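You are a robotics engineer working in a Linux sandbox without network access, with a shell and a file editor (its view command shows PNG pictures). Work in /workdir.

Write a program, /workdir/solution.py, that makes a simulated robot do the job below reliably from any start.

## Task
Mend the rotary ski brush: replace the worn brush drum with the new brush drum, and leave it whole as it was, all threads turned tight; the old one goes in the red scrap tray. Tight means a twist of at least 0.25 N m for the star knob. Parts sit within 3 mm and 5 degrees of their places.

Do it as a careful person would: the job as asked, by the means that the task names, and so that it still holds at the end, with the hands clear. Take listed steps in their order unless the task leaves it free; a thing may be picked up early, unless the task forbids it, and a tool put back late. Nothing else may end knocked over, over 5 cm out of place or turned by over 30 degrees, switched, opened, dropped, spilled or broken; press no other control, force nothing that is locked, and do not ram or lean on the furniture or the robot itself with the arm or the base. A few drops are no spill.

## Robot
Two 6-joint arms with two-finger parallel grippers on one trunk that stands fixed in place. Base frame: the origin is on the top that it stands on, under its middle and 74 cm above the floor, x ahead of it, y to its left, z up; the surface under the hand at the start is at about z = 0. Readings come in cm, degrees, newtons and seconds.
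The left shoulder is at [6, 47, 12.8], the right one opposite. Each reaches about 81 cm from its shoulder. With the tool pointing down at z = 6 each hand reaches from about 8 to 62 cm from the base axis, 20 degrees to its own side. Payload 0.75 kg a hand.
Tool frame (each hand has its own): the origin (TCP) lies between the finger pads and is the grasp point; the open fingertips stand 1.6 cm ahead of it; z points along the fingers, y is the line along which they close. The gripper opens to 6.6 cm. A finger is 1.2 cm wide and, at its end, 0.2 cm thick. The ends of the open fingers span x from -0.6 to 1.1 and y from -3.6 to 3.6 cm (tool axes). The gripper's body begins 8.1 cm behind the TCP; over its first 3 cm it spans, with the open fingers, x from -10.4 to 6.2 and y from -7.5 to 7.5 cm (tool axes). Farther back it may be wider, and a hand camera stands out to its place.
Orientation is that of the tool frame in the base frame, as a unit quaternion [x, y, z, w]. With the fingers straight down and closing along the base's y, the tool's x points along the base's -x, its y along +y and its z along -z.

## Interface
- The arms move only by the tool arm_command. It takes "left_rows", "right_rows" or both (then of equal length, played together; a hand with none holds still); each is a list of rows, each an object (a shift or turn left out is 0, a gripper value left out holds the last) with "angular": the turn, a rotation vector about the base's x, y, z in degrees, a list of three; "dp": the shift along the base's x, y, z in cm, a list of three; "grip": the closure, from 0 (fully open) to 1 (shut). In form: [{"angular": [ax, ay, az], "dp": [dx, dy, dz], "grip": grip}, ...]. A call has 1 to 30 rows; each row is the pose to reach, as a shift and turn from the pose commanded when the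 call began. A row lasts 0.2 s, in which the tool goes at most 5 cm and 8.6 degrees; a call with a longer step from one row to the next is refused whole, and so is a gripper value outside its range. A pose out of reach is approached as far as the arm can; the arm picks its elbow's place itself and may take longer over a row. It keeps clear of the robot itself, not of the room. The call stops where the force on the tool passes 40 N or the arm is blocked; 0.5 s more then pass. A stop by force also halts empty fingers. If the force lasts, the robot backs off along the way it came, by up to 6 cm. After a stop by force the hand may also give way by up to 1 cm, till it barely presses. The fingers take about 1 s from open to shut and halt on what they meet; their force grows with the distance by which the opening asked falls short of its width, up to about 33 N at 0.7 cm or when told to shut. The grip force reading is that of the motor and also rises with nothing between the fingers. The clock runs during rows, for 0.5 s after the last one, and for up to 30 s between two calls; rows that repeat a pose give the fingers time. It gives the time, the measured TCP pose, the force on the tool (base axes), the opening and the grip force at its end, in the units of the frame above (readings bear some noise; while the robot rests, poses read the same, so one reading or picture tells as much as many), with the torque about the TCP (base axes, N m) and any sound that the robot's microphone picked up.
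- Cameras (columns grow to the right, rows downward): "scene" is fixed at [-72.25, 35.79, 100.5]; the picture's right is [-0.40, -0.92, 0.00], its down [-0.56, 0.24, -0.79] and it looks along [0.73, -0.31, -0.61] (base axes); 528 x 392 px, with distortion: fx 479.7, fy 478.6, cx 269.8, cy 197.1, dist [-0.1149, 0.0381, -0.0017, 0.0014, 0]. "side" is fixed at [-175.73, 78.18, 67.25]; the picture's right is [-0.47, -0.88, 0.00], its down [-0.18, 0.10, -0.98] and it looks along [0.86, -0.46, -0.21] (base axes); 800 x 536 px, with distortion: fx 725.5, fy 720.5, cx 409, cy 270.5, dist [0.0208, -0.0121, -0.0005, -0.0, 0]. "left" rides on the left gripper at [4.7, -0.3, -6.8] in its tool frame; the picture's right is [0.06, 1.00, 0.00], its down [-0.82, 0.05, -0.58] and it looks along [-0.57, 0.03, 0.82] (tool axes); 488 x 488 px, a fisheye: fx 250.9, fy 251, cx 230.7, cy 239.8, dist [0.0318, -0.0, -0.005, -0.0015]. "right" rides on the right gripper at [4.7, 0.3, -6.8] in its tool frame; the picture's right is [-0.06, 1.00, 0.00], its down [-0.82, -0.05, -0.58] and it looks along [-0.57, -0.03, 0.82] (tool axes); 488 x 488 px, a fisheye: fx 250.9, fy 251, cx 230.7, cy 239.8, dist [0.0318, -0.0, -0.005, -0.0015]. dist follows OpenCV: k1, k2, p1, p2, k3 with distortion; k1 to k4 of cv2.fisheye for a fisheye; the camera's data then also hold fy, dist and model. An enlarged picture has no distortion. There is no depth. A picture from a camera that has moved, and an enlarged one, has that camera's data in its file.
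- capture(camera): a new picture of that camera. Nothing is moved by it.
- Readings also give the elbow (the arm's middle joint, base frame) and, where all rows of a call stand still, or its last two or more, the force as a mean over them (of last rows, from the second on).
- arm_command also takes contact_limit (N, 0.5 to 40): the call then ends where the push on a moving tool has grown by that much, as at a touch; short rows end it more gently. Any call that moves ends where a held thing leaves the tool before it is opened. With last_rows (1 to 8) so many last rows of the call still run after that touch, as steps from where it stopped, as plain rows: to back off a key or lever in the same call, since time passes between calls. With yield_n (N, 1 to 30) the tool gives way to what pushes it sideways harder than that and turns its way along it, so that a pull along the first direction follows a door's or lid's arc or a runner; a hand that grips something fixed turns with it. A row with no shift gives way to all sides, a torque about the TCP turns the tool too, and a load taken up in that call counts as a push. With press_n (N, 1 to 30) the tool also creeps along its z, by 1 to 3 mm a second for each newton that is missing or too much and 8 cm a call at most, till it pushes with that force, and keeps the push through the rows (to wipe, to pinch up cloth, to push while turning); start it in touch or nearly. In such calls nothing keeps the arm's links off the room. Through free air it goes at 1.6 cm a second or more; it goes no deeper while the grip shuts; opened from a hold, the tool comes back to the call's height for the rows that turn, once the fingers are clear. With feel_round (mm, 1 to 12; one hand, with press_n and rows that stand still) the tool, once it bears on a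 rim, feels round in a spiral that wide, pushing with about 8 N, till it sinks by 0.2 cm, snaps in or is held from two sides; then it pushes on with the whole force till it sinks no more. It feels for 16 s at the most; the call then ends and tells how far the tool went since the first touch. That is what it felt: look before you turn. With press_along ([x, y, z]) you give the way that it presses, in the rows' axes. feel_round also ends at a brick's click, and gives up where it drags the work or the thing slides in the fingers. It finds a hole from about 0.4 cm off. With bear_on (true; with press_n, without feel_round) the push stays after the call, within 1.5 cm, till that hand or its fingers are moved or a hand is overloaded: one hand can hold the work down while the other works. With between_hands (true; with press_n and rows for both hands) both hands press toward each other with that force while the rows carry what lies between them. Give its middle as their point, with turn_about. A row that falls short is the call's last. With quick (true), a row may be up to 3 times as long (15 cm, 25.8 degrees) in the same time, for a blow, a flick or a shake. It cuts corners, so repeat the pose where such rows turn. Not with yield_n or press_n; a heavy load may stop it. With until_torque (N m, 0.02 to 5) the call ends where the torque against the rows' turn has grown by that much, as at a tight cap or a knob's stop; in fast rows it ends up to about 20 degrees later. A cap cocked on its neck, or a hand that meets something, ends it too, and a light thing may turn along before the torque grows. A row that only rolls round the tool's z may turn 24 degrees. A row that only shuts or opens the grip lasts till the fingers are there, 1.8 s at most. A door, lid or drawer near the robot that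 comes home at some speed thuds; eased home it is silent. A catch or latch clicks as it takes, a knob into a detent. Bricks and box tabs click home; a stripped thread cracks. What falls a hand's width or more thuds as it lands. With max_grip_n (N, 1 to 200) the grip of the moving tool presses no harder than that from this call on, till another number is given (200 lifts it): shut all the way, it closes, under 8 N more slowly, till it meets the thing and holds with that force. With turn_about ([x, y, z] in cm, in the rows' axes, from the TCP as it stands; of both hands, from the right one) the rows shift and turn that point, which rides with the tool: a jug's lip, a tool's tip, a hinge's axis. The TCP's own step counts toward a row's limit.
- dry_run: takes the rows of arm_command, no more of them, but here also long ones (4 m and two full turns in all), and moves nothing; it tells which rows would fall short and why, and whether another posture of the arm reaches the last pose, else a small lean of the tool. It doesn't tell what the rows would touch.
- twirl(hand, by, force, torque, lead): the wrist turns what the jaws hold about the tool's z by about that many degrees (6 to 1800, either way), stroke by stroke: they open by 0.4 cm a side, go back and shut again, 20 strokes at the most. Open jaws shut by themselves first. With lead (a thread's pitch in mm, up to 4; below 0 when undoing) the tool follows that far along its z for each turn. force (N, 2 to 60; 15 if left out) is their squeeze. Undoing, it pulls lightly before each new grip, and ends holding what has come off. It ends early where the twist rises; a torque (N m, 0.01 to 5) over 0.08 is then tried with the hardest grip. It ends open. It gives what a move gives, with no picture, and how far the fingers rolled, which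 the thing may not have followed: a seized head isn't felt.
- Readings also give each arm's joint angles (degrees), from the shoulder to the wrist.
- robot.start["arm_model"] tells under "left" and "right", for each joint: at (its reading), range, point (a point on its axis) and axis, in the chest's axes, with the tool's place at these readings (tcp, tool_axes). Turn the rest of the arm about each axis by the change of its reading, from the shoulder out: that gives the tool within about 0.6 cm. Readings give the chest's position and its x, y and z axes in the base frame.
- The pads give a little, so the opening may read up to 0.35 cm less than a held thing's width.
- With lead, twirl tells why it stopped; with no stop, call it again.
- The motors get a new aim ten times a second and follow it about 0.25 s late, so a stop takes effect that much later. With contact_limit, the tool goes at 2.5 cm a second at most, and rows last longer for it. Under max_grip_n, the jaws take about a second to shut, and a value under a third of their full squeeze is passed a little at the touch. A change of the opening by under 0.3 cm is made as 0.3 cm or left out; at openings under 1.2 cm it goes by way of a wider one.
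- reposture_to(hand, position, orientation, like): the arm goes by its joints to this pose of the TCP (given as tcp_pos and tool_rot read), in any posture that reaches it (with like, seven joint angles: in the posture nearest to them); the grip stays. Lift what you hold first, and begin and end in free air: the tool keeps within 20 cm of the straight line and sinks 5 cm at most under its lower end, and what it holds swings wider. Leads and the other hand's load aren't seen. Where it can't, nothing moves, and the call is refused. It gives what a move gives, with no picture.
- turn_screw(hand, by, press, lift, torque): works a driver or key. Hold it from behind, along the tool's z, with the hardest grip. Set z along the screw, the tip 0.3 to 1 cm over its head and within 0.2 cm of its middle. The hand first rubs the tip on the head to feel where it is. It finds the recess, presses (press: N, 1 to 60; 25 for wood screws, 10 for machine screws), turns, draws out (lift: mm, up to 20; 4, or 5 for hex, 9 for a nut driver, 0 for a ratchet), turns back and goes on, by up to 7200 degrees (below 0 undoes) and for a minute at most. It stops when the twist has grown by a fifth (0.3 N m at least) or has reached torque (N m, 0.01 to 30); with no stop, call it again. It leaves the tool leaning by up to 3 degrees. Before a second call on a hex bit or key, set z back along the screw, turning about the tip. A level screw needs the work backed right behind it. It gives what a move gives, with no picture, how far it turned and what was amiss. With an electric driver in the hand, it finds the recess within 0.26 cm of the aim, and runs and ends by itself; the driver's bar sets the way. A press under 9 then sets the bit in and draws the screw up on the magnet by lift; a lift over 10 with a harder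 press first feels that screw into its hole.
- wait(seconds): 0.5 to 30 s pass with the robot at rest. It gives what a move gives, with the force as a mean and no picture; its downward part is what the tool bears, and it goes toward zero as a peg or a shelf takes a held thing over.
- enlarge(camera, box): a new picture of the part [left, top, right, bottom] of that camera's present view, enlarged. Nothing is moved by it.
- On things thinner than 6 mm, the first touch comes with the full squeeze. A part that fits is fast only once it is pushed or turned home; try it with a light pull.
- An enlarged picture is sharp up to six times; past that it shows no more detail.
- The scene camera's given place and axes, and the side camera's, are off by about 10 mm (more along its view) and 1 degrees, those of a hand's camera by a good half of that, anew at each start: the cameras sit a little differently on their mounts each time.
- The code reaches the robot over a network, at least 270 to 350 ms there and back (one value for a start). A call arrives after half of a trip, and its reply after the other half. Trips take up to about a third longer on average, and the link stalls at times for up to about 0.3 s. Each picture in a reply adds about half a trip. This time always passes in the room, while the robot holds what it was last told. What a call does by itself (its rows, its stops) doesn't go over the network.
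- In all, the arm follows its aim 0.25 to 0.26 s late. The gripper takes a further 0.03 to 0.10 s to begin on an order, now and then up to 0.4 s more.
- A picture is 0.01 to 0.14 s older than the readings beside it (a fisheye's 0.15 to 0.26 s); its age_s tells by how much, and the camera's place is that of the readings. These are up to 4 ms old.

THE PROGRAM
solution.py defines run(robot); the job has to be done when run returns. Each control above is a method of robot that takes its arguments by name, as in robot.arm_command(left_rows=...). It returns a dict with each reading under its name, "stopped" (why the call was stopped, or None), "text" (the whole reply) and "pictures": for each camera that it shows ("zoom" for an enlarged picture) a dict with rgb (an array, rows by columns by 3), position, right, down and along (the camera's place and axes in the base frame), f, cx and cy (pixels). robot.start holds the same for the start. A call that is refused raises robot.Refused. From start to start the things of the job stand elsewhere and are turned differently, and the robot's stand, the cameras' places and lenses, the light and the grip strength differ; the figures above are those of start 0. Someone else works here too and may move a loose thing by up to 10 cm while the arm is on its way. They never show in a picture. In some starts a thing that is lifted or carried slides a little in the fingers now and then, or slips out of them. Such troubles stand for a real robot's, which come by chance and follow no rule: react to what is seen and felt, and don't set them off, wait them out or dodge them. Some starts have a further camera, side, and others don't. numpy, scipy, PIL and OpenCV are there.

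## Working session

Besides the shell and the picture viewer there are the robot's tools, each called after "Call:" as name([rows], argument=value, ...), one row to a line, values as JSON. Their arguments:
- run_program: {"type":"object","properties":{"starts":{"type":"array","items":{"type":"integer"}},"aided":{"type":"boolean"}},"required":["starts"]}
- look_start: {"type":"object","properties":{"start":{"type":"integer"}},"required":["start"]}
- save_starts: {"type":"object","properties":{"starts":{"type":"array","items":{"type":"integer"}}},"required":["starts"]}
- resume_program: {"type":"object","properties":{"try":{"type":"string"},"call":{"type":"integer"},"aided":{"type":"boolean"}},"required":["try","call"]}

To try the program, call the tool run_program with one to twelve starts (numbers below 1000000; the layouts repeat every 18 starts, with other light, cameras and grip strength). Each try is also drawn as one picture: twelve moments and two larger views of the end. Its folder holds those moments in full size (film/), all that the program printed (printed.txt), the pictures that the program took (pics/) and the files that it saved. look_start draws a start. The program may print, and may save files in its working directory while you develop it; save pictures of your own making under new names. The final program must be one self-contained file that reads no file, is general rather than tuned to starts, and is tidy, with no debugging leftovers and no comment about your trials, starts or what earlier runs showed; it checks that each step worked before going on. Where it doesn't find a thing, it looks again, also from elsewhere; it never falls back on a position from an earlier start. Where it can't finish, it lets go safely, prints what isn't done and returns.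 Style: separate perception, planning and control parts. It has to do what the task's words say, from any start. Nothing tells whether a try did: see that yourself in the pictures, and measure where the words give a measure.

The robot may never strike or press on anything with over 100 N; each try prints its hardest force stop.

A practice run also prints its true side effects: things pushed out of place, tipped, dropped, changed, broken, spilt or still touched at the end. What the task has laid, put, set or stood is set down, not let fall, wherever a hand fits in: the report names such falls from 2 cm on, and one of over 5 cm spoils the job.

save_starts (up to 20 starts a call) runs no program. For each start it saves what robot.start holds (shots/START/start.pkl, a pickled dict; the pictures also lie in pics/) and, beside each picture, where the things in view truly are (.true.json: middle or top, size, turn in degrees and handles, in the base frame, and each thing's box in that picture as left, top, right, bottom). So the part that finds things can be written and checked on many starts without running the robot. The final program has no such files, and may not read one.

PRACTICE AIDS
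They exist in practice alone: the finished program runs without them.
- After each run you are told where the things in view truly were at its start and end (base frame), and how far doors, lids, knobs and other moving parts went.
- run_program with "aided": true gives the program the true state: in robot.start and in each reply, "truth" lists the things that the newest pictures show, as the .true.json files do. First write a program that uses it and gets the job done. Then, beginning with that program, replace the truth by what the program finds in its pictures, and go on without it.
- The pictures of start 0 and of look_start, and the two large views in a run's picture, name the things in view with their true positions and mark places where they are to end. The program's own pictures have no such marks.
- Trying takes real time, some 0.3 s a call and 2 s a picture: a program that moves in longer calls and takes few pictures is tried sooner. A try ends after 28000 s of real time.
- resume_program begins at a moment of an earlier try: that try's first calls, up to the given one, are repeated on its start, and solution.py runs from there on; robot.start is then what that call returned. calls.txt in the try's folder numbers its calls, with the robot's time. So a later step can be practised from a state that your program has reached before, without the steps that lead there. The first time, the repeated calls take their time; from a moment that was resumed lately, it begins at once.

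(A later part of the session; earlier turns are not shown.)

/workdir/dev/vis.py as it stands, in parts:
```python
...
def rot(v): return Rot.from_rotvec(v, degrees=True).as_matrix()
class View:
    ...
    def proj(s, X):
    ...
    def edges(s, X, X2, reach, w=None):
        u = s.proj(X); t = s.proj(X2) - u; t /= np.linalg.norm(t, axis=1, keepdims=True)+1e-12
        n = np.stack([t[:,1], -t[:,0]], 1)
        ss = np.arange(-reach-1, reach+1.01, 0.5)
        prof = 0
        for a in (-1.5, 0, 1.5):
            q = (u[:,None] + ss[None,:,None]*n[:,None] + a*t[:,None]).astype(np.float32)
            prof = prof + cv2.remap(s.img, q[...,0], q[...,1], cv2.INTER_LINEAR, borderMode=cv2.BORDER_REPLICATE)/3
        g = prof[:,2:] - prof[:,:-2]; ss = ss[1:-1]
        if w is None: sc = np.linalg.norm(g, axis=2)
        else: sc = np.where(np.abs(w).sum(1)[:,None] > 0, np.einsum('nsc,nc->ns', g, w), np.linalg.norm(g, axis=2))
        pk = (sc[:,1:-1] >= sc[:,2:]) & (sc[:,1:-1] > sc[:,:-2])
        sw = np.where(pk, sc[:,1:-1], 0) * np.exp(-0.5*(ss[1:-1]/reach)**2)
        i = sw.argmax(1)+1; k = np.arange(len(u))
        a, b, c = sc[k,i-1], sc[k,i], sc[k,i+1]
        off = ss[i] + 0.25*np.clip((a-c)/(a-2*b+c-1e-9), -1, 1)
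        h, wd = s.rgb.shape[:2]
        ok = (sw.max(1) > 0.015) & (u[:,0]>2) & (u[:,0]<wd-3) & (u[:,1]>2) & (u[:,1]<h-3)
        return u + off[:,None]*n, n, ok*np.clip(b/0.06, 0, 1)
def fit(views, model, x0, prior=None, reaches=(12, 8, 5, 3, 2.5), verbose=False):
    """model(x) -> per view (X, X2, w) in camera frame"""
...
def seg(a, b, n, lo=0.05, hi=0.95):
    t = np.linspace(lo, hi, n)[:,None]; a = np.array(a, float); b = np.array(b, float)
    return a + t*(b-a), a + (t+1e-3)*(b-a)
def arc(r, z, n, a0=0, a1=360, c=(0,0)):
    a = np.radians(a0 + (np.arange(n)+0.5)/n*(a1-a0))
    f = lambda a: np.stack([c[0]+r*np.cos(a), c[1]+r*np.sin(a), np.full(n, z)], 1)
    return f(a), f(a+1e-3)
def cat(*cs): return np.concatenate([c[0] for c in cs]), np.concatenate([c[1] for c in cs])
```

```bash
cd /workdir
cat > dev/geom.py <<'EOF'
import sys; sys.path.insert(0,'dev')
from vis import *
CP=np.array([4.70,0.29,-6.877]); CR=Rot.from_euler('ZYX',[93.44,0,-35.12],degrees=True).as_matrix()
OFF={1:[1.03,-.27,-.42],3:[-.855,-.05,1.32],6:[-.18,.08,.43],9:[.117,-.87,-.15]}
SS={1:(7.071,-12.728),3:(3.536,-16.263),6:(10.607,-16.263),9:(10.607,-16.263)}
D={s:pickle.load(open(f'runs/009_start{s}/data.pkl','rb')) for s in (1,3,6,9)}
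def plate(h=1.4): 
    c=[(7,-5.5),(7,5.5),(-7,5.5),(-7,-5.5)]
    return cat(*[seg((*c[i],h),(*c[(i+1)%4],h),20) for i in range(4)])
def tocam(v,s,X,x):
    Rt=v.R@CR.T; cp=v.p+Rt@np.array(OFF[s])
    R=rot(x[3:6])@rot([0,0,-45]); piv=np.array([0,0,14.])
    return ((X-piv)@R.T+piv+[*SS[s],0]+x[:3]-cp)@v.R
TEAL=np.array([1,-.5,-.5]); OR=np.array([-1,.3,.7])
def mod(v,s,x,hp=1.4,hg=11.4,rg=3.9):
    a=plate(hp); b=arc(rg,hg,50,-5,185); c=cat(a,b)
    w=np.concatenate([np.tile(TEAL,(80,1)),np.tile(OR,(50,1))])
    return tocam(v,s,c[0],x),tocam(v,s,c[1],x),w
if __name__=='__main__':
  P={}; ims=[]
  for s in D:
    for i in (0,1,6,7,8,9,10,11,12,13):
        v=View(D[s][i][3])
        x,q,r,w=fit([v],lambda x:[mod(v,s,x)],np.zeros(6),prior=[2,2,2,5,5,5],reaches=(40,30,20,12,8,5,3,2)); P[s,i]=x
        print(s,D[s][i][0],x,round(q,2))
        if i==1:
            g=np.mgrid[-4.5:4.5:0.01,-4.5:4.5:0.01]
            for z in (14.7,11.4):
                X=np.stack([g[1].ravel(),-g[0].ravel(),np.full(g[0].size,z)],1)
                u=v.proj(tocam(v,s,X,x)).astype(np.float32).reshape(900,900,2)
                if s==6: ims.append(cv2.remap(v.rgb[:,:,::-1].copy(),u[...,0],u[...,1],cv2.INTER_CUBIC))
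  for im in ims:
      for k in range(50,900,100): im[k,::6]=(0,255,0); im[::6,k]=(0,255,0)
  cv2.imwrite('tmp/m.png',np.hstack(ims)); pickle.dump(P,open('tmp/P.pkl','wb'))
EOF
python3 dev/geom.py
```

```text
1 high [ 3.087 -1.146 -6.383  3.813 12.841 -1.191] 0.18
1 mid [-0.326  0.739 -2.142 -2.172 -2.724  0.28 ] 0.15
1 -14_50 [ 0.682  1.439 -2.445 -1.157  6.394 -1.34 ] 0.17
1 -55_50 [ 2.321  2.366 -2.645 -5.746 13.588 -1.093] 0.18
1 25_50 [ 2.7    0.286 -2.568  1.263 13.131 -2.152] 0.16
1 -14_50 [ 0.451  1.24  -2.521 -0.376  5.599 -1.343] 0.17
1 -55_50 [ 2.342  2.294 -2.613 -5.21  13.651 -1.189] 0.22
1 25_50 [ 2.073 -0.558 -2.642  4.765 11.039 -1.548] 0.15
1 -14_36 [ 0.341  0.001 -2.482  0.252 -0.291 -0.552] 0.13
1 v [-0.008  1.937 -4.76  -3.012  5.612 -0.438] 0.21
3 high [ -0.684  -0.726 -10.198   7.189  -2.929   0.137] 0.24
3 mid [ 1.213  1.    -0.577  0.253  0.757  1.086] 0.22
3 -14_50 [-1.341  1.365 -2.603  3.092 -5.695 -5.141] 0.12
3 -55_50 [ 0.359 -1.994  0.789 12.941 -2.775 -1.263] 0.15
3 25_50 [ 0.038  1.411 -1.72   0.463 -0.717  0.646] 0.11
3 -14_50 [ 0.333  0.478 -1.877  4.689  1.124 -1.521] 0.1
3 -55_50 [ 0.614 -1.888  0.636 12.384 -1.824 -1.118] 0.14
3 25_50 [ 0.423  0.794 -1.52   2.778  1.184  2.286] 0.08
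3 -14_36 [ 1.605  2.306 -1.612 -5.583  2.957  1.542] 0.2
3 v [ 0.582  1.599 -3.888  2.015  5.778  0.385] 0.16
6 high [-0.752  1.214 -3.298 -8.58  -4.101  2.893] 0.27
6 mid [  1.671   2.661  -1.7   -15.658   4.056   2.526] 0.21
6 -14_50 [ 0.409 -0.459 -0.529  1.221  1.559  3.004] 0.11
6 -55_50 [ 0.196 -1.119  0.61   5.308 -0.975  0.816] 0.12
6 25_50 [ -0.581   1.533  -4.32  -10.697  -4.533  16.897] 0.2
6 -14_50 [ 0.435 -0.021 -1.31  -0.09   2.492  0.542] 0.12
6 -55_50 [-0.046 -0.801  0.527  3.728 -1.912  1.089] 0.11
6 25_50 [ -0.582   1.578  -4.336 -10.914  -4.581  16.896] 0.21
6 -14_36 [  0.917   3.069  -2.065 -17.686   0.854   3.213] 0.17
6 v [ 0.951  0.108 -3.606 -2.049  8.593  0.222] 0.15
9 high [ 3.179 -0.688 -5.803  6.676 12.883  0.9  ] 0.23
9 mid [ 2.118  2.235 -1.272 -5.466  7.616  2.005] 0.18
9 -14_50 [ 0.723  1.001 -1.613  4.084  5.94   0.367] 0.17
9 -55_50 [-0.263 -1.223 -1.97  12.062 -0.587 -0.266] 0.2
9 25_50 [ 2.154 -0.851 -1.906  8.905 13.165  4.13 ] 0.14
9 -14_50 [ 0.672  0.988 -1.611  4.091  5.814  0.487] 0.16
9 -55_50 [-0.466 -1.264 -2.164 11.743 -1.669 -0.206] 0.16
9 25_50 [ 0.488  0.163  2.401 -0.969  0.745  1.31 ] 0.05
9 -14_36 [ 1.03   1.198  1.004 -1.871 -0.453  2.81 ] 0.2
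9 v [ 0.166  1.512 -4.769 -2.455  9.355  1.884] 0.2
```

View /workdir/tmp/m.png

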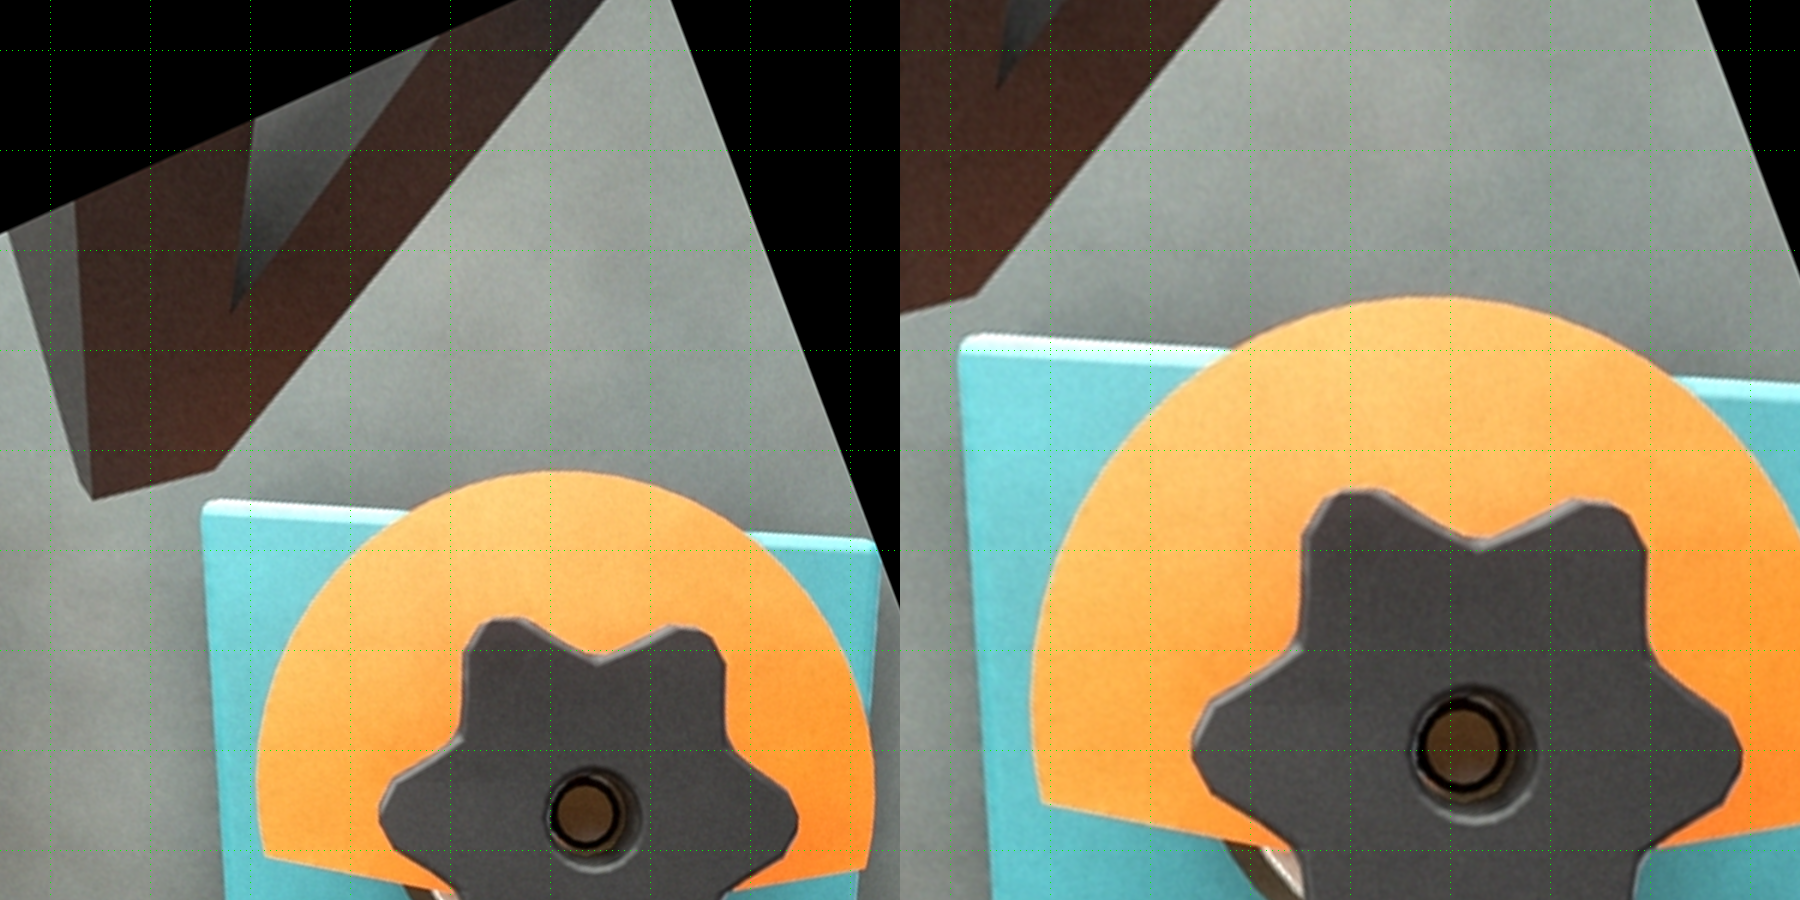

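```bash
cd /workdir; sed -i 's/n = np.stack(\[t\[:,1\], -t\[:,0\]\], 1)/n = np.stack([-t[:,1], t[:,0]], 1)/' dev/vis.py; python3 dev/geom.py
```

```text
1 high [ 0.041  0.212 -0.101  0.088 -0.457 -0.445] 0.83
1 mid [-0.007  0.175 -0.147  0.085 -0.598 -0.485] 0.84
1 -14_50 [-0.02   0.179 -0.182  0.062 -0.582 -0.515] 0.55
1 -55_50 [-0.019  0.08  -0.007 -0.311 -0.859 -0.709] 0.52
1 25_50 [-0.125  0.192 -0.216  0.451 -0.569 -0.487] 0.68
1 -14_50 [-0.026  0.156 -0.177  0.043 -0.598 -0.559] 0.58
1 -55_50 [-0.004  0.084 -0.035 -0.265 -0.813 -0.736] 0.55
1 25_50 [-0.118  0.175 -0.216  0.449 -0.538 -0.469] 0.72
1 -14_36 [-0.02   0.172 -0.146  0.085 -0.569 -0.506] 0.84
1 v [ 0.077  0.218 -0.16   0.295 -0.501 -0.126] 0.75
3 high [ 0.439  0.612 -0.693  0.889 -2.974  1.153] 0.9
3 mid [ 0.094  0.319 -0.72   0.73  -3.117  1.654] 0.78
3 -14_50 [-0.01   0.265 -1.03   0.155 -2.95   1.5  ] 0.45
3 -55_50 [ 0.096  0.133 -0.647 -0.037 -3.591  1.249] 0.56
3 25_50 [-0.129  0.404 -0.928  1.453 -2.627  1.528] 0.52
3 -14_50 [ 0.008  0.267 -1.036  0.173 -2.987  1.594] 0.5
3 -55_50 [ 0.129  0.154 -0.626 -0.024 -3.523  1.226] 0.56
3 25_50 [-0.108  0.391 -0.936  1.433 -2.613  1.541] 0.52
3 -14_36 [ 0.132  0.375 -0.708  0.755 -3.075  1.573] 0.82
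3 v [ 0.337  0.406 -0.62   0.739 -2.714  1.951] 0.8
6 high [ 0.386 -0.739 -0.308 -0.868 -0.165  1.631] 0.87
6 mid [ 0.325 -0.668 -0.274 -0.819 -0.017  1.698] 0.78
6 -14_50 [ 0.244 -0.688 -0.063 -0.218 -0.038  1.588] 0.48
6 -55_50 [ 0.096 -0.53  -0.415 -0.58  -0.384  1.865] 0.55
6 25_50 [ 0.408 -0.643 -0.056 -0.719  0.421  1.402] 0.62
6 -14_50 [ 0.219 -0.627 -0.17  -0.371  0.082  1.611] 0.48
6 -55_50 [ 0.106 -0.524 -0.433 -0.637 -0.366  1.878] 0.55
6 25_50 [ 0.42  -0.621 -0.055 -0.703  0.402  1.417] 0.61
6 -14_36 [ 0.342 -0.667 -0.296 -0.851 -0.034  1.719] 0.81
6 v [ 0.485 -1.032 -0.304 -1.48  -0.283  1.074] 0.82
9 high [ 0.202  0.357  0.118  2.422 -0.62   1.852] 0.83
9 mid [ 0.141  0.07   0.059  2.421 -0.782  1.87 ] 0.82
9 -14_50 [ 0.114  0.114  0.083  2.85  -0.97   1.099] 0.65
9 -55_50 [ 0.26  -0.06   0.057  1.684 -2.627  1.004] 0.58
9 25_50 [-0.014  0.159  0.069  2.123  1.931  1.435] 0.68
9 -14_50 [ 0.104  0.105  0.057  2.823 -0.971  1.143] 0.67
9 -55_50 [ 0.258 -0.054  0.06   1.606 -2.623  0.985] 0.57
9 25_50 [-0.013  0.159  0.092  2.195  1.83   1.591] 0.68
9 -14_36 [ 0.124  0.094  0.05   2.403 -0.737  1.916] 0.83
9 v [ 0.054 -0.448  0.111  0.882 -0.203  2.931] 0.75
```

View /workdir/tmp/m.png

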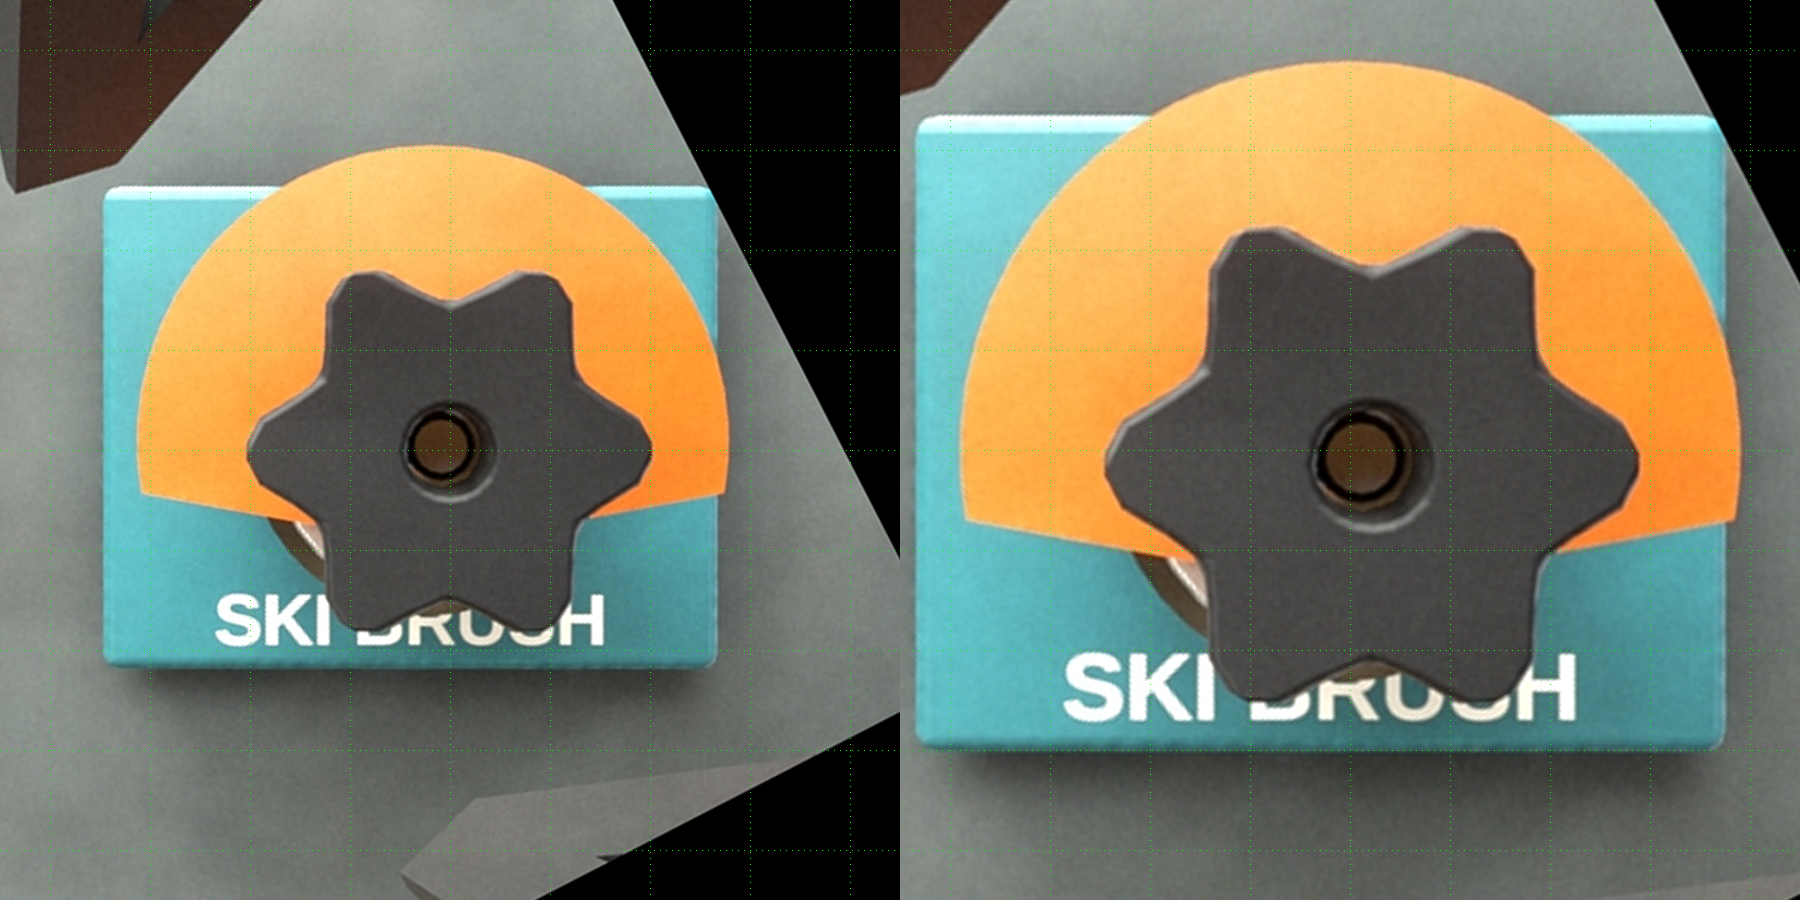

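```bash
cd /workdir; cat > dev/geom2.py <<'EOF'
import sys; sys.path.insert(0,'dev')
from geom import *
P=pickle.load(open('tmp/P.pkl','rb'))
def knob(k,z):
    ang=np.array([0,k[4],k[5],30,60-k[5],60-k[4]]); rad=np.array([k[0],k[1],k[2],k[3],k[2],k[1]])
    a=np.radians(np.concatenate([ang+60*i for i in range(6)])); r=np.tile(rad,6)
    V=np.stack([r*np.cos(a),r*np.sin(a),np.full(36,z)],1)
    return cat(*[seg(V[i],V[(i+1)%36],2,.3,.7) for i in range(36)])
def mod2(v,s,x,g):
    hp,hg,rg,ya,yb=g[:5]
    a=plate(hp); b=cat(arc(rg,hg,50,-5,185),seg((-3.86,ya,hg),(-2.2,yb,hg),6),seg((2.2,yb,hg),(3.86,ya,hg),6)); k=knob(g[5:11],14.62); c=cat(a,b,k)
    w=np.concatenate([np.tile(TEAL,(80,1)),np.tile(OR,(62,1)),np.tile([.33,.33,.33],(72,1))])
    return tocam(v,s,c[0],x),tocam(v,s,c[1],x),w
keys=[(s,i) for s in D for i in (0,1,12)]+[(s,i) for s in D for i in (7,13)]
vs=[View(D[s][i][3]) for s,i in keys]
def model(x):
    out=[]
    for j,((s,i),v) in enumerate(zip(keys,vs)):
        m=mod2(v,s,x[11+6*j:17+6*j],x[:11])
        out.append(m if j<12 else tuple(q[:142] for q in m))
    return out
g0=[1.4,11.4,3.9,-.62,-.92,2.03,1.92,1.62,1.48,7.5,18]
x,q,r,w=fit(vs,model,np.r_[g0,np.concatenate([P[k] for k in keys])],prior=[.2,.2,.005,.2,.2,.2,.2,.2,.2,2,2]+[2,2,2,5,5,5]*len(keys),reaches=(6,4,3,2))
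print(x[:11],q,np.median(np.abs(r))); g=x[:11]
# joint offset model
def fk(am,q):
    R=np.eye(3); p=np.zeros(3)
    for a,pt,d in zip(am['axis'],am['point'],np.array(q)-am['at']):
        if not any(a): continue
        Q=rot(np.array(a)/np.linalg.norm(a)*d); p=R@(np.array(pt)-Q@pt)+p; R=R@Q
    return R@np.array(am['tcp'])+p+[0,0,12.8], R@np.array(am['tool_axes']).T
for s in D:
    am=pickle.load(open(f'shots/{s}/start.pkl','rb'))['arm_model']['right']; rows=[]
    for i in (0,1,6,7,8,9,10,11,12,13):
        v=View(D[s][i][3]); n=214 if i in (0,1,12) else 142
        x,q,r,w=fit([v],lambda x:[tuple(q[:n] for q in mod2(v,s,x,g))],P[s,i],prior=[2,2,2,5,5,5],reaches=(4,3,2))
        rows.append((D[s][i][1]['right_joint angles'],x,np.array(D[s][i][1]['right_tcp_pos'])))
    def res(z):
        out=[]
        for q,x,tcp in rows:
            p0,R0=fk(am,q); p1,R1=fk(am,np.array(q)+np.insert(z[:6],2,0)); R1=R1@rot([z[6],z[7],0])
            E=R0@R1.T; piv=np.array([*SS[s],14]); pp=E@(piv-p1)+p0
            out.append(np.r_[(pp-piv-x[:3])*10,(Rot.from_matrix(E).as_rotvec(degrees=True)-x[3:])*3])
        return np.r_[np.concatenate(out),z[:6]/2,z[6:]/.5]
    z=least_squares(res,np.zeros(8)).x; print(s,z); R=res(z)[:-8].reshape(-1,6)/[1,1,1,3,3,3]; print(' rms',np.sqrt((R**2).mean(0)),'max',np.abs(R).max(0))
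    print('  fk err',np.array([fk(am,q)[0]-t for q,x,t in rows]).std(0),np.array([fk(am,q)[0]-t for q,x,t in rows]).mean(0))
EOF
python3 dev/geom2.py
```

```text
[ 1.258 11.282  3.903 -0.675 -0.995  2.037  1.908  1.625  1.454  9.197 18.251] 0.7683585313174947 0.2731513113216737
1 [-0.236  0.005  0.048 -0.017  0.356 -0.322  0.361  0.499]
 rms [0.307 0.296 0.377 0.097 0.143 0.085] max [0.676 0.759 0.72  0.275 0.328 0.17 ]
  fk err [0.018 0.018 0.019] [-0.     0.006  0.007]
3 [-1.512 -0.348  0.086  1.835  1.752  0.869  0.215  0.61 ]
 rms [0.276 0.517 0.273 0.159 0.113 0.082] max [0.487 1.27  0.548 0.392 0.218 0.212]
  fk err [0.019 0.018 0.016] [ 0.002 -0.    -0.005]
6 [ 0.61  -0.024 -0.126  0.979 -1.247  1.358 -0.266 -0.103]
 rms [0.347 0.289 0.294 0.182 0.109 0.124] max [0.577 0.576 0.641 0.475 0.157 0.31 ]
  fk err [0.015 0.021 0.022] [ 0.013  0.006 -0.005]
9 [ 0.234  0.383 -0.033  0.018 -0.135  3.038  0.727 -0.077]
 rms [0.349 0.619 0.397 0.26  0.372 0.159] max [0.586 1.06  1.052 0.565 0.735 0.261]
  fk err [0.015 0.019 0.019] [-0.004 -0.002 -0.004]
```

```bash
cd /workdir
cat > dev/kin.py <<'EOF'
import sys; sys.path.insert(0,'dev')
from vis import *
def pose(R=np.eye(3),p=(0,0,0)):
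    T=np.eye(4); T[:3,:3]=R; T[:3,3]=p; return T
class Kin:
    def __init__(s,start):
        am=start['arm_model']['right']; k=[i for i,a in enumerate(am['axis']) if any(a)]; s.k=k
        s.at=np.array(am['at'])[k]; s.ax=np.array(am['axis'])[k]; s.ax/=np.linalg.norm(s.ax,axis=1,keepdims=True); s.pt=np.array(am['point'])[k]+[0,0,12.8]
        s.T0=pose(Rot.from_matrix(np.array(am['tool_axes']).T).as_matrix(),np.array(am['tcp'])+[0,0,12.8])
    def fj(s,q):
        T=np.eye(4); A=[];Pp=[]
        for a,pt,d in zip(s.ax,s.pt,q-s.at):
            A.append(T[:3,:3]@a); Pp.append(T[:3,:3]@pt+T[:3,3]); Q=rot(a*d); T=T@pose(Q,pt-Q@pt)
        T=T@s.T0; A=np.array(A)
        return T,np.vstack([np.radians(np.cross(A,T[:3,3]-np.array(Pp))).T,A.T])
    def ik(s,T,q):
        q=np.array(q,float)
        for i in range(20):
            F,J=s.fj(q); e=np.r_[T[:3,3]-F[:3,3],Rot.from_matrix(T[:3,:3]@F[:3,:3].T).as_rotvec(degrees=True)]
            q=q+np.linalg.solve(J,e)
            if np.abs(e).max()<1e-4: break
        return q
def rd(r): return pose(Rot.from_quat(r['right_tool_rot']).as_matrix(),r['right_tcp_pos'])
if __name__=='__main__':
  for run in ('009_start3','009_start6','009_start9','008_start3'):
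    st,LOG=pickle.load(open(f'runs/{run}/log.pkl','rb')); K=Kin(st); C=rd(st); C[:3,:3]=np.diag([-1,1,-1.]); qc0=q0=K.at
    print(run); n=0
    for name,kw,r in LOG:
        if name!='arm_command': continue
        row=kw['right_rows'][-1]; C=pose(rot(row.get('angular',[0,0,0]))@C[:3,:3],C[:3,3]+row.get('dp',[0,0,0]))
        q=K.ik(rd(r),np.array(r['right_joint angles'])[K.k]); qc=K.ik(C,q); J=K.fj(q)[1].copy(); J[:3]*=180/np.pi/100
        tau=J.T@np.r_[r['right_wrist_force'],r['right_wrist_torque']]
        n+=1
        if run in('009_start3',) or (run=='008_start3' and 3<n<22): print(' dcmd',np.round(qc-qc0,2),'dq',np.round(q-q0,2),'e',np.round(qc-q,2),'tau',np.round(tau,2))
        q0,qc0=q,qc
EOF
python3 dev/kin.py | sed 's/  */ /g'
```

```text
009_start3
 dcmd [36.51 5.75 8.14 34.74 -7.33 49.61] dq [36.25 5.96 7.19 33.97 -6.42 49.79] e [ 0.27 -0.21 0.95 0.76 -0.91 -0.17] tau [-0.15 -0.67 -0.54 -0.03 0.25 -0.09]
 dcmd [ 8.81 0.97 0.08 2.18 -5.48 6.36] dq [ 8.75 0.83 0.39 2.16 -5.28 6.27] e [ 0.33 -0.07 0.64 0.78 -1.11 -0.09] tau [-0.16 -0.37 -0.01 -0.25 0.38 -0.07]
 dcmd [ 0.02 0.09 -0.26 0.01 -0.09 0.15] dq [ 0.03 0.32 -0.05 0.21 -0.04 0.17] e [ 0.32 -0.3 0.43 0.58 -1.15 -0.1 ] tau [ 0.04 -0.01 0.62 -0.33 0.38 -0.05]
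 dcmd [ -0.01 2.84 10.48 1.2 -11.01 -8.45] dq [ -0.04 3.28 9.21 1.02 -10.63 -7.63] e [ 0.34 -0.73 1.7 0.76 -1.54 -0.91] tau [-0.4 -0.68 -0.81 0.08 -0.01 0.08]
 dcmd [ 0.03 -0.46 1.26 0.01 -0.45 -0.65] dq [ 0.09 -0.04 1.71 0.08 -0.64 -0.68] e [ 0.28 -1.16 1.24 0.69 -1.35 -0.88] tau [-0.96 0.24 -1.72 0.1 -1.19 0.05]
 dcmd [-0. -0. 0. -0. 0. -0.] dq [-0.08 -0.01 0.25 0.17 -0.2 -0.28] e [ 0.36 -1.15 0.99 0.52 -1.15 -0.6 ] tau [-0.55 0.15 -1.59 0.36 -1.01 0.07]
 dcmd [ 0. 0. 0. 0. -0. 0.] dq [ 0.03 -0.06 0.02 -0. 0.02 0.04] e [ 0.34 -1.09 0.97 0.53 -1.17 -0.65] tau [-0.85 0.22 -1.66 0.14 -1.14 0.02]
 dcmd [-0. 0. -0. -0. 0. 0.] dq [ 0.02 -0.07 0.05 0. 0. 0.03] e [ 0.32 -1.02 0.92 0.52 -1.17 -0.67] tau [-0.81 0.22 -1.69 0.23 -1.13 0.09]
 dcmd [ 0. -0. 0. -0. -0. -0.] dq [ 0.02 -0.07 0.15 0.1 0.07 -0.37] e [ 0.29 -0.94 0.77 0.42 -1.24 -0.3 ] tau [ 0.02 0.07 -0.36 0.15 -0.24 -0.03]
 dcmd [ -7.03 2.74 1.84 12.33 5.58 -10.86] dq [-6.45 1.76 1.8 11.61 4.64 -9.87] e [-0.29 0.04 0.81 1.14 -0.3 -1.29] tau [ 0.19 -0.83 -0.79 0.46 0.08 0.02]
 dcmd [-0.47 1.01 -0.04 0.46 0.88 -0.84] dq [-0.5 0.92 0.14 0.8 0.97 -1.54] e [-0.26 0.13 0.63 0.8 -0.38 -0.58] tau [ 0.15 -0.75 -0.6 0.39 0.12 0.08]
 dcmd [ 5.82 -20.83 18.52 7.14 -33.84 29.61] dq [ 4.89 -20.28 18.7 7.34 -33.04 28.83] e [ 0.67 -0.42 0.44 0.6 -1.18 0.2 ] tau [-1.11 -0.2 -1.79 0.13 -1.03 -0.11]
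 dcmd [ 0.65 -0.35 -0.37 -0.87 -0.32 1.35] dq [ 1.01 -0.31 0.15 -0.88 -0.74 1.86] e [ 0.31 -0.46 -0.08 0.61 -0.76 -0.32] tau [-0.46 0.84 0.17 -0.15 -0.44 -0.02]
 dcmd [ 1.04 37.31 -39.56 -20.09 57.6 -48.19] dq [ 0.95 36.74 -38.96 -19.32 56.92 -48.12] e [ 0.4 0.11 -0.69 -0.15 -0.08 -0.39] tau [ 0.64 -0.06 1.46 -0.26 0.7 0.06]
 dcmd [ 0.74 0.02 -0.16 -1.2 -0.63 -0.25] dq [ 0.75 0.12 -0.28 -1.4 -0.22 -0.33] e [ 0.4 0.01 -0.57 0.05 -0.49 -0.31] tau [ 0.29 -0.1 1.26 -0.3 0.91 0.06]
 dcmd [ -7.19 -16.21 20.21 13.61 -23.29 18.83] dq [ -6.54 -15.02 18.86 12.93 -22.76 18.63] e [-0.25 -1.19 0.78 0.73 -1.02 -0.11] tau [-0.81 0.46 -1.47 0.23 -1.18 -0.06]
 dcmd [-1.03 -1.19 1.33 1.01 -0.23 -0.16] dq [-1.12 -1.23 1.44 0.86 -0.41 0.13] e [-0.16 -1.14 0.67 0.88 -0.83 -0.39] tau [-0.78 0.16 -1.47 0.32 -0.88 -0.01]
 dcmd [ 6.81 -20.76 18.06 5.6 -34.09 30.62] dq [ 6.08 -21.67 18.33 5.77 -33.83 30.53] e [ 0.57 -0.23 0.41 0.72 -1.09 -0.3 ] tau [-0.78 -0.05 -1.6 0.37 -0.88 0.02]
 dcmd [-0.49 1.02 0.09 1.25 0.77 -1.41] dq [ 0.15 0.47 0.21 0.7 0.34 -0.68] e [-0.08 0.32 0.29 1.27 -0.66 -1.03] tau [ 0.14 -0.38 -0.27 0.11 0.04 -0.01]
 dcmd [ 1.24 37.57 -39.28 -20.8 57. -47.44] dq [ 0.91 37.75 -38.47 -19.39 56.72 -47.45] e [ 0.25 0.14 -0.53 -0.14 -0.39 -1.03] tau [ 0.35 -0.17 1.55 -0.41 0.89 0.08]
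 dcmd [ 0.51 -0.4 -0.25 -0.65 -0.48 -1.07] dq [ 0.4 0.05 -0.57 -0.83 -0.08 -1.49] e [ 0.37 -0.31 -0.21 0.04 -0.79 -0.61] tau [ 0.36 0.13 1.52 -0.34 0.92 0.04]
 dcmd [ -0.02 -19.67 16.88 0.59 -27.48 31.42] dq [ -0.09 -18.85 15.95 0.38 -27.23 30.62] e [ 0.44 -1.13 0.72 0.25 -1.04 0.19] tau [-0.96 0.06 -1.88 0.24 -1.19 -0.07]
 dcmd [-0.47 -1.01 1.09 0.93 -0.18 0.15] dq [ 0.07 -1.33 1.49 0.65 -0.8 0.44] e [-0.11 -0.81 0.32 0.53 -0.42 -0.09] tau [-0.63 -0.01 -1.67 0.17 -0.97 -0.04]
 dcmd [ 6.32 -2.56 -13.88 -36.95 11.05 16.94] dq [ 3.54 -2.4 -10.24 -25.56 8.17 13.27] e [ 2.68 -0.97 -3.32 -10.86 2.46 3.58] tau [-0.21 0.79 0.9 -0.24 -0.06 -0.06]
 dcmd [ 2.78 0.08 -2.31 -11.19 2.54 2.65] dq [ 0.04 -0.01 -0.02 -0.11 -0. 0.17] e [ 5.42 -0.87 -5.61 -21.93 5. 6.06] tau [-0.27 0.94 0.48 -0.26 -0.36 -0.08]
 dcmd [-35.24 -2.81 0.29 24.64 7.83 -33.54] dq [-32.81 -1.36 3.56 19.49 15.27 -31.03] e [ 2.99 -2.32 -8.87 -16.78 -2.43 3.56] tau [ 0.16 -0.37 0.12 0.05 0.26 0.05]
009_start6
009_start9
008_start3
 dcmd [-0.19 0.06 -0.06 -0.02 0.11 -0.15] dq [-0.01 0.12 -0.01 -0.02 -0.01 0.07] e [ 0.29 -0.18 0.4 0.62 -0.91 -0.27] tau [ 0.03 -0.41 0.26 -0.15 0.38 -0.03]
 dcmd [-0.19 0.06 -0.06 -0.02 0.11 -0.15] dq [-0.03 0.06 0.01 0.07 0.14 -0.14] e [ 0.13 -0.18 0.34 0.53 -0.94 -0.28] tau [ 0.05 -0.1 -0.18 0.05 -0.13 0.01]
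 dcmd [-0.19 0.06 -0.06 -0.02 0.11 -0.15] dq [-0.01 -0.05 0.09 0.01 -0.06 0.08] e [-0.04 -0.08 0.19 0.5 -0.77 -0.5 ] tau [ 0.56 -0.01 0.76 0.05 0.35 0.05]
 dcmd [-0.19 0.06 -0.06 -0.02 0.11 -0.15] dq [ 0.07 0.02 0.03 -0.02 0.02 0.07] e [-0.3 -0.04 0.1 0.5 -0.68 -0.71] tau [ 0.41 -0.04 0.6 -0.03 0.28 0.02]
 dcmd [ 0.19 -0.06 0.06 0.02 -0.11 0.15] dq [-0.02 0.12 -0.04 -0.03 0.06 -0.02] e [-0.1 -0.22 0.21 0.55 -0.85 -0.55] tau [ 0.19 -0.14 0.33 -0.06 0.38 -0.02]
 dcmd [ 0.19 -0.06 0.06 0.02 -0.11 0.15] dq [-0. 0.06 -0.06 -0. 0. -0. ] e [ 0.09 -0.33 0.32 0.57 -0.96 -0.4 ] tau [ 0.16 0.16 0.7 -0.31 0.46 -0.06]
 dcmd [ 0.19 -0.06 0.06 0.02 -0.11 0.15] dq [-0.05 -0. -0.01 0.03 -0.06 -0.07] e [ 0.33 -0.39 0.39 0.57 -1. -0.19] tau [-0.33 0.05 -0.17 -0.25 -0.11 -0.08]
 dcmd [ 0.19 -0.06 0.06 0.02 -0.11 0.15] dq [ 0.15 -0.03 0.12 0.1 -0.36 -0.02] e [ 0.37 -0.41 0.33 0.49 -0.75 -0.02] tau [-0.32 -0.52 -0.81 0.02 -0.07 -0.05]
 dcmd [ 0.19 -0.06 0.06 0.02 -0.11 0.15] dq [ 0.21 0.01 -0.05 -0.08 -0.12 0.21] e [ 0.34 -0.47 0.44 0.6 -0.74 -0.08] tau [-0.71 -0.51 -1.25 0.01 -0.36 -0.02]
 dcmd [ 0.19 -0.05 0.06 0.02 -0.11 0.15] dq [ 0.27 0. 0.02 0.03 -0.17 0.2 ] e [ 0.26 -0.53 0.48 0.58 -0.68 -0.13] tau [-0.48 -0.28 -1.07 -0.01 -0.44 -0.08]
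 dcmd [ 0.19 -0.05 0.05 0.02 -0.11 0.15] dq [ 0.08 -0.04 0.06 0.01 -0.09 0.16] e [ 0.38 -0.55 0.47 0.59 -0.7 -0.14] tau [-0.27 -0.12 -0.24 -0.21 -0.09 -0.07]
 dcmd [ 0.19 -0.05 0.05 0.02 -0.11 0.15] dq [ 0.28 0.03 0.03 0.01 -0.1 0.23] e [ 0.29 -0.63 0.5 0.61 -0.71 -0.22] tau [-0.56 -0.15 -0.82 -0.15 -0.36 -0.06]
 dcmd [-0.19 0.05 -0.05 -0.02 0.11 -0.15] dq [ 0.01 -0.02 0.02 0. -0.01 0.01] e [ 0.09 -0.55 0.42 0.58 -0.59 -0.38] tau [-0.52 0.09 -1.1 0.06 -0.72 -0.06]
 dcmd [-0.19 0.05 -0.05 -0.02 0.11 -0.15] dq [-0.03 0.05 0.07 0.08 0.1 -0.18] e [-0.07 -0.55 0.3 0.48 -0.57 -0.34] tau [-0.13 -0.46 -1.23 0.43 -0.49 0.07]
 dcmd [-0.19 0.05 -0.06 -0.02 0.11 -0.15] dq [-0.01 0.02 -0.02 -0.04 0.11 0.04] e [-0.25 -0.51 0.26 0.5 -0.58 -0.53] tau [ 0.02 -0.23 -0.25 0.13 -0.1 0.05]
 dcmd [-0.19 0.06 -0.06 -0.02 0.11 -0.15] dq [-0.23 -0.03 0.01 -0.03 0.15 -0.17] e [-0.2 -0.42 0.19 0.51 -0.62 -0.5 ] tau [-0.07 -0.44 -0.81 0.32 -0.3 0.08]
 dcmd [ 0.06 0.18 -0.18 0.01 -0.03 0.05] dq [-0.02 -0.01 0.01 -0. 0.01 -0.02] e [-0.12 -0.23 -0. 0.52 -0.66 -0.44] tau [-0.11 0.37 0.52 -0.3 -0.08 -0. ]
 dcmd [ 0.06 0.18 -0.18 0.01 -0.03 0.05] dq [ 0.01 -0.05 0.03 -0. 0.01 0.02] e [-0.07 -0. -0.21 0.53 -0.71 -0.41] tau [ 0.73 0.33 1.6 -0.26 0.67 -0.02]
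```

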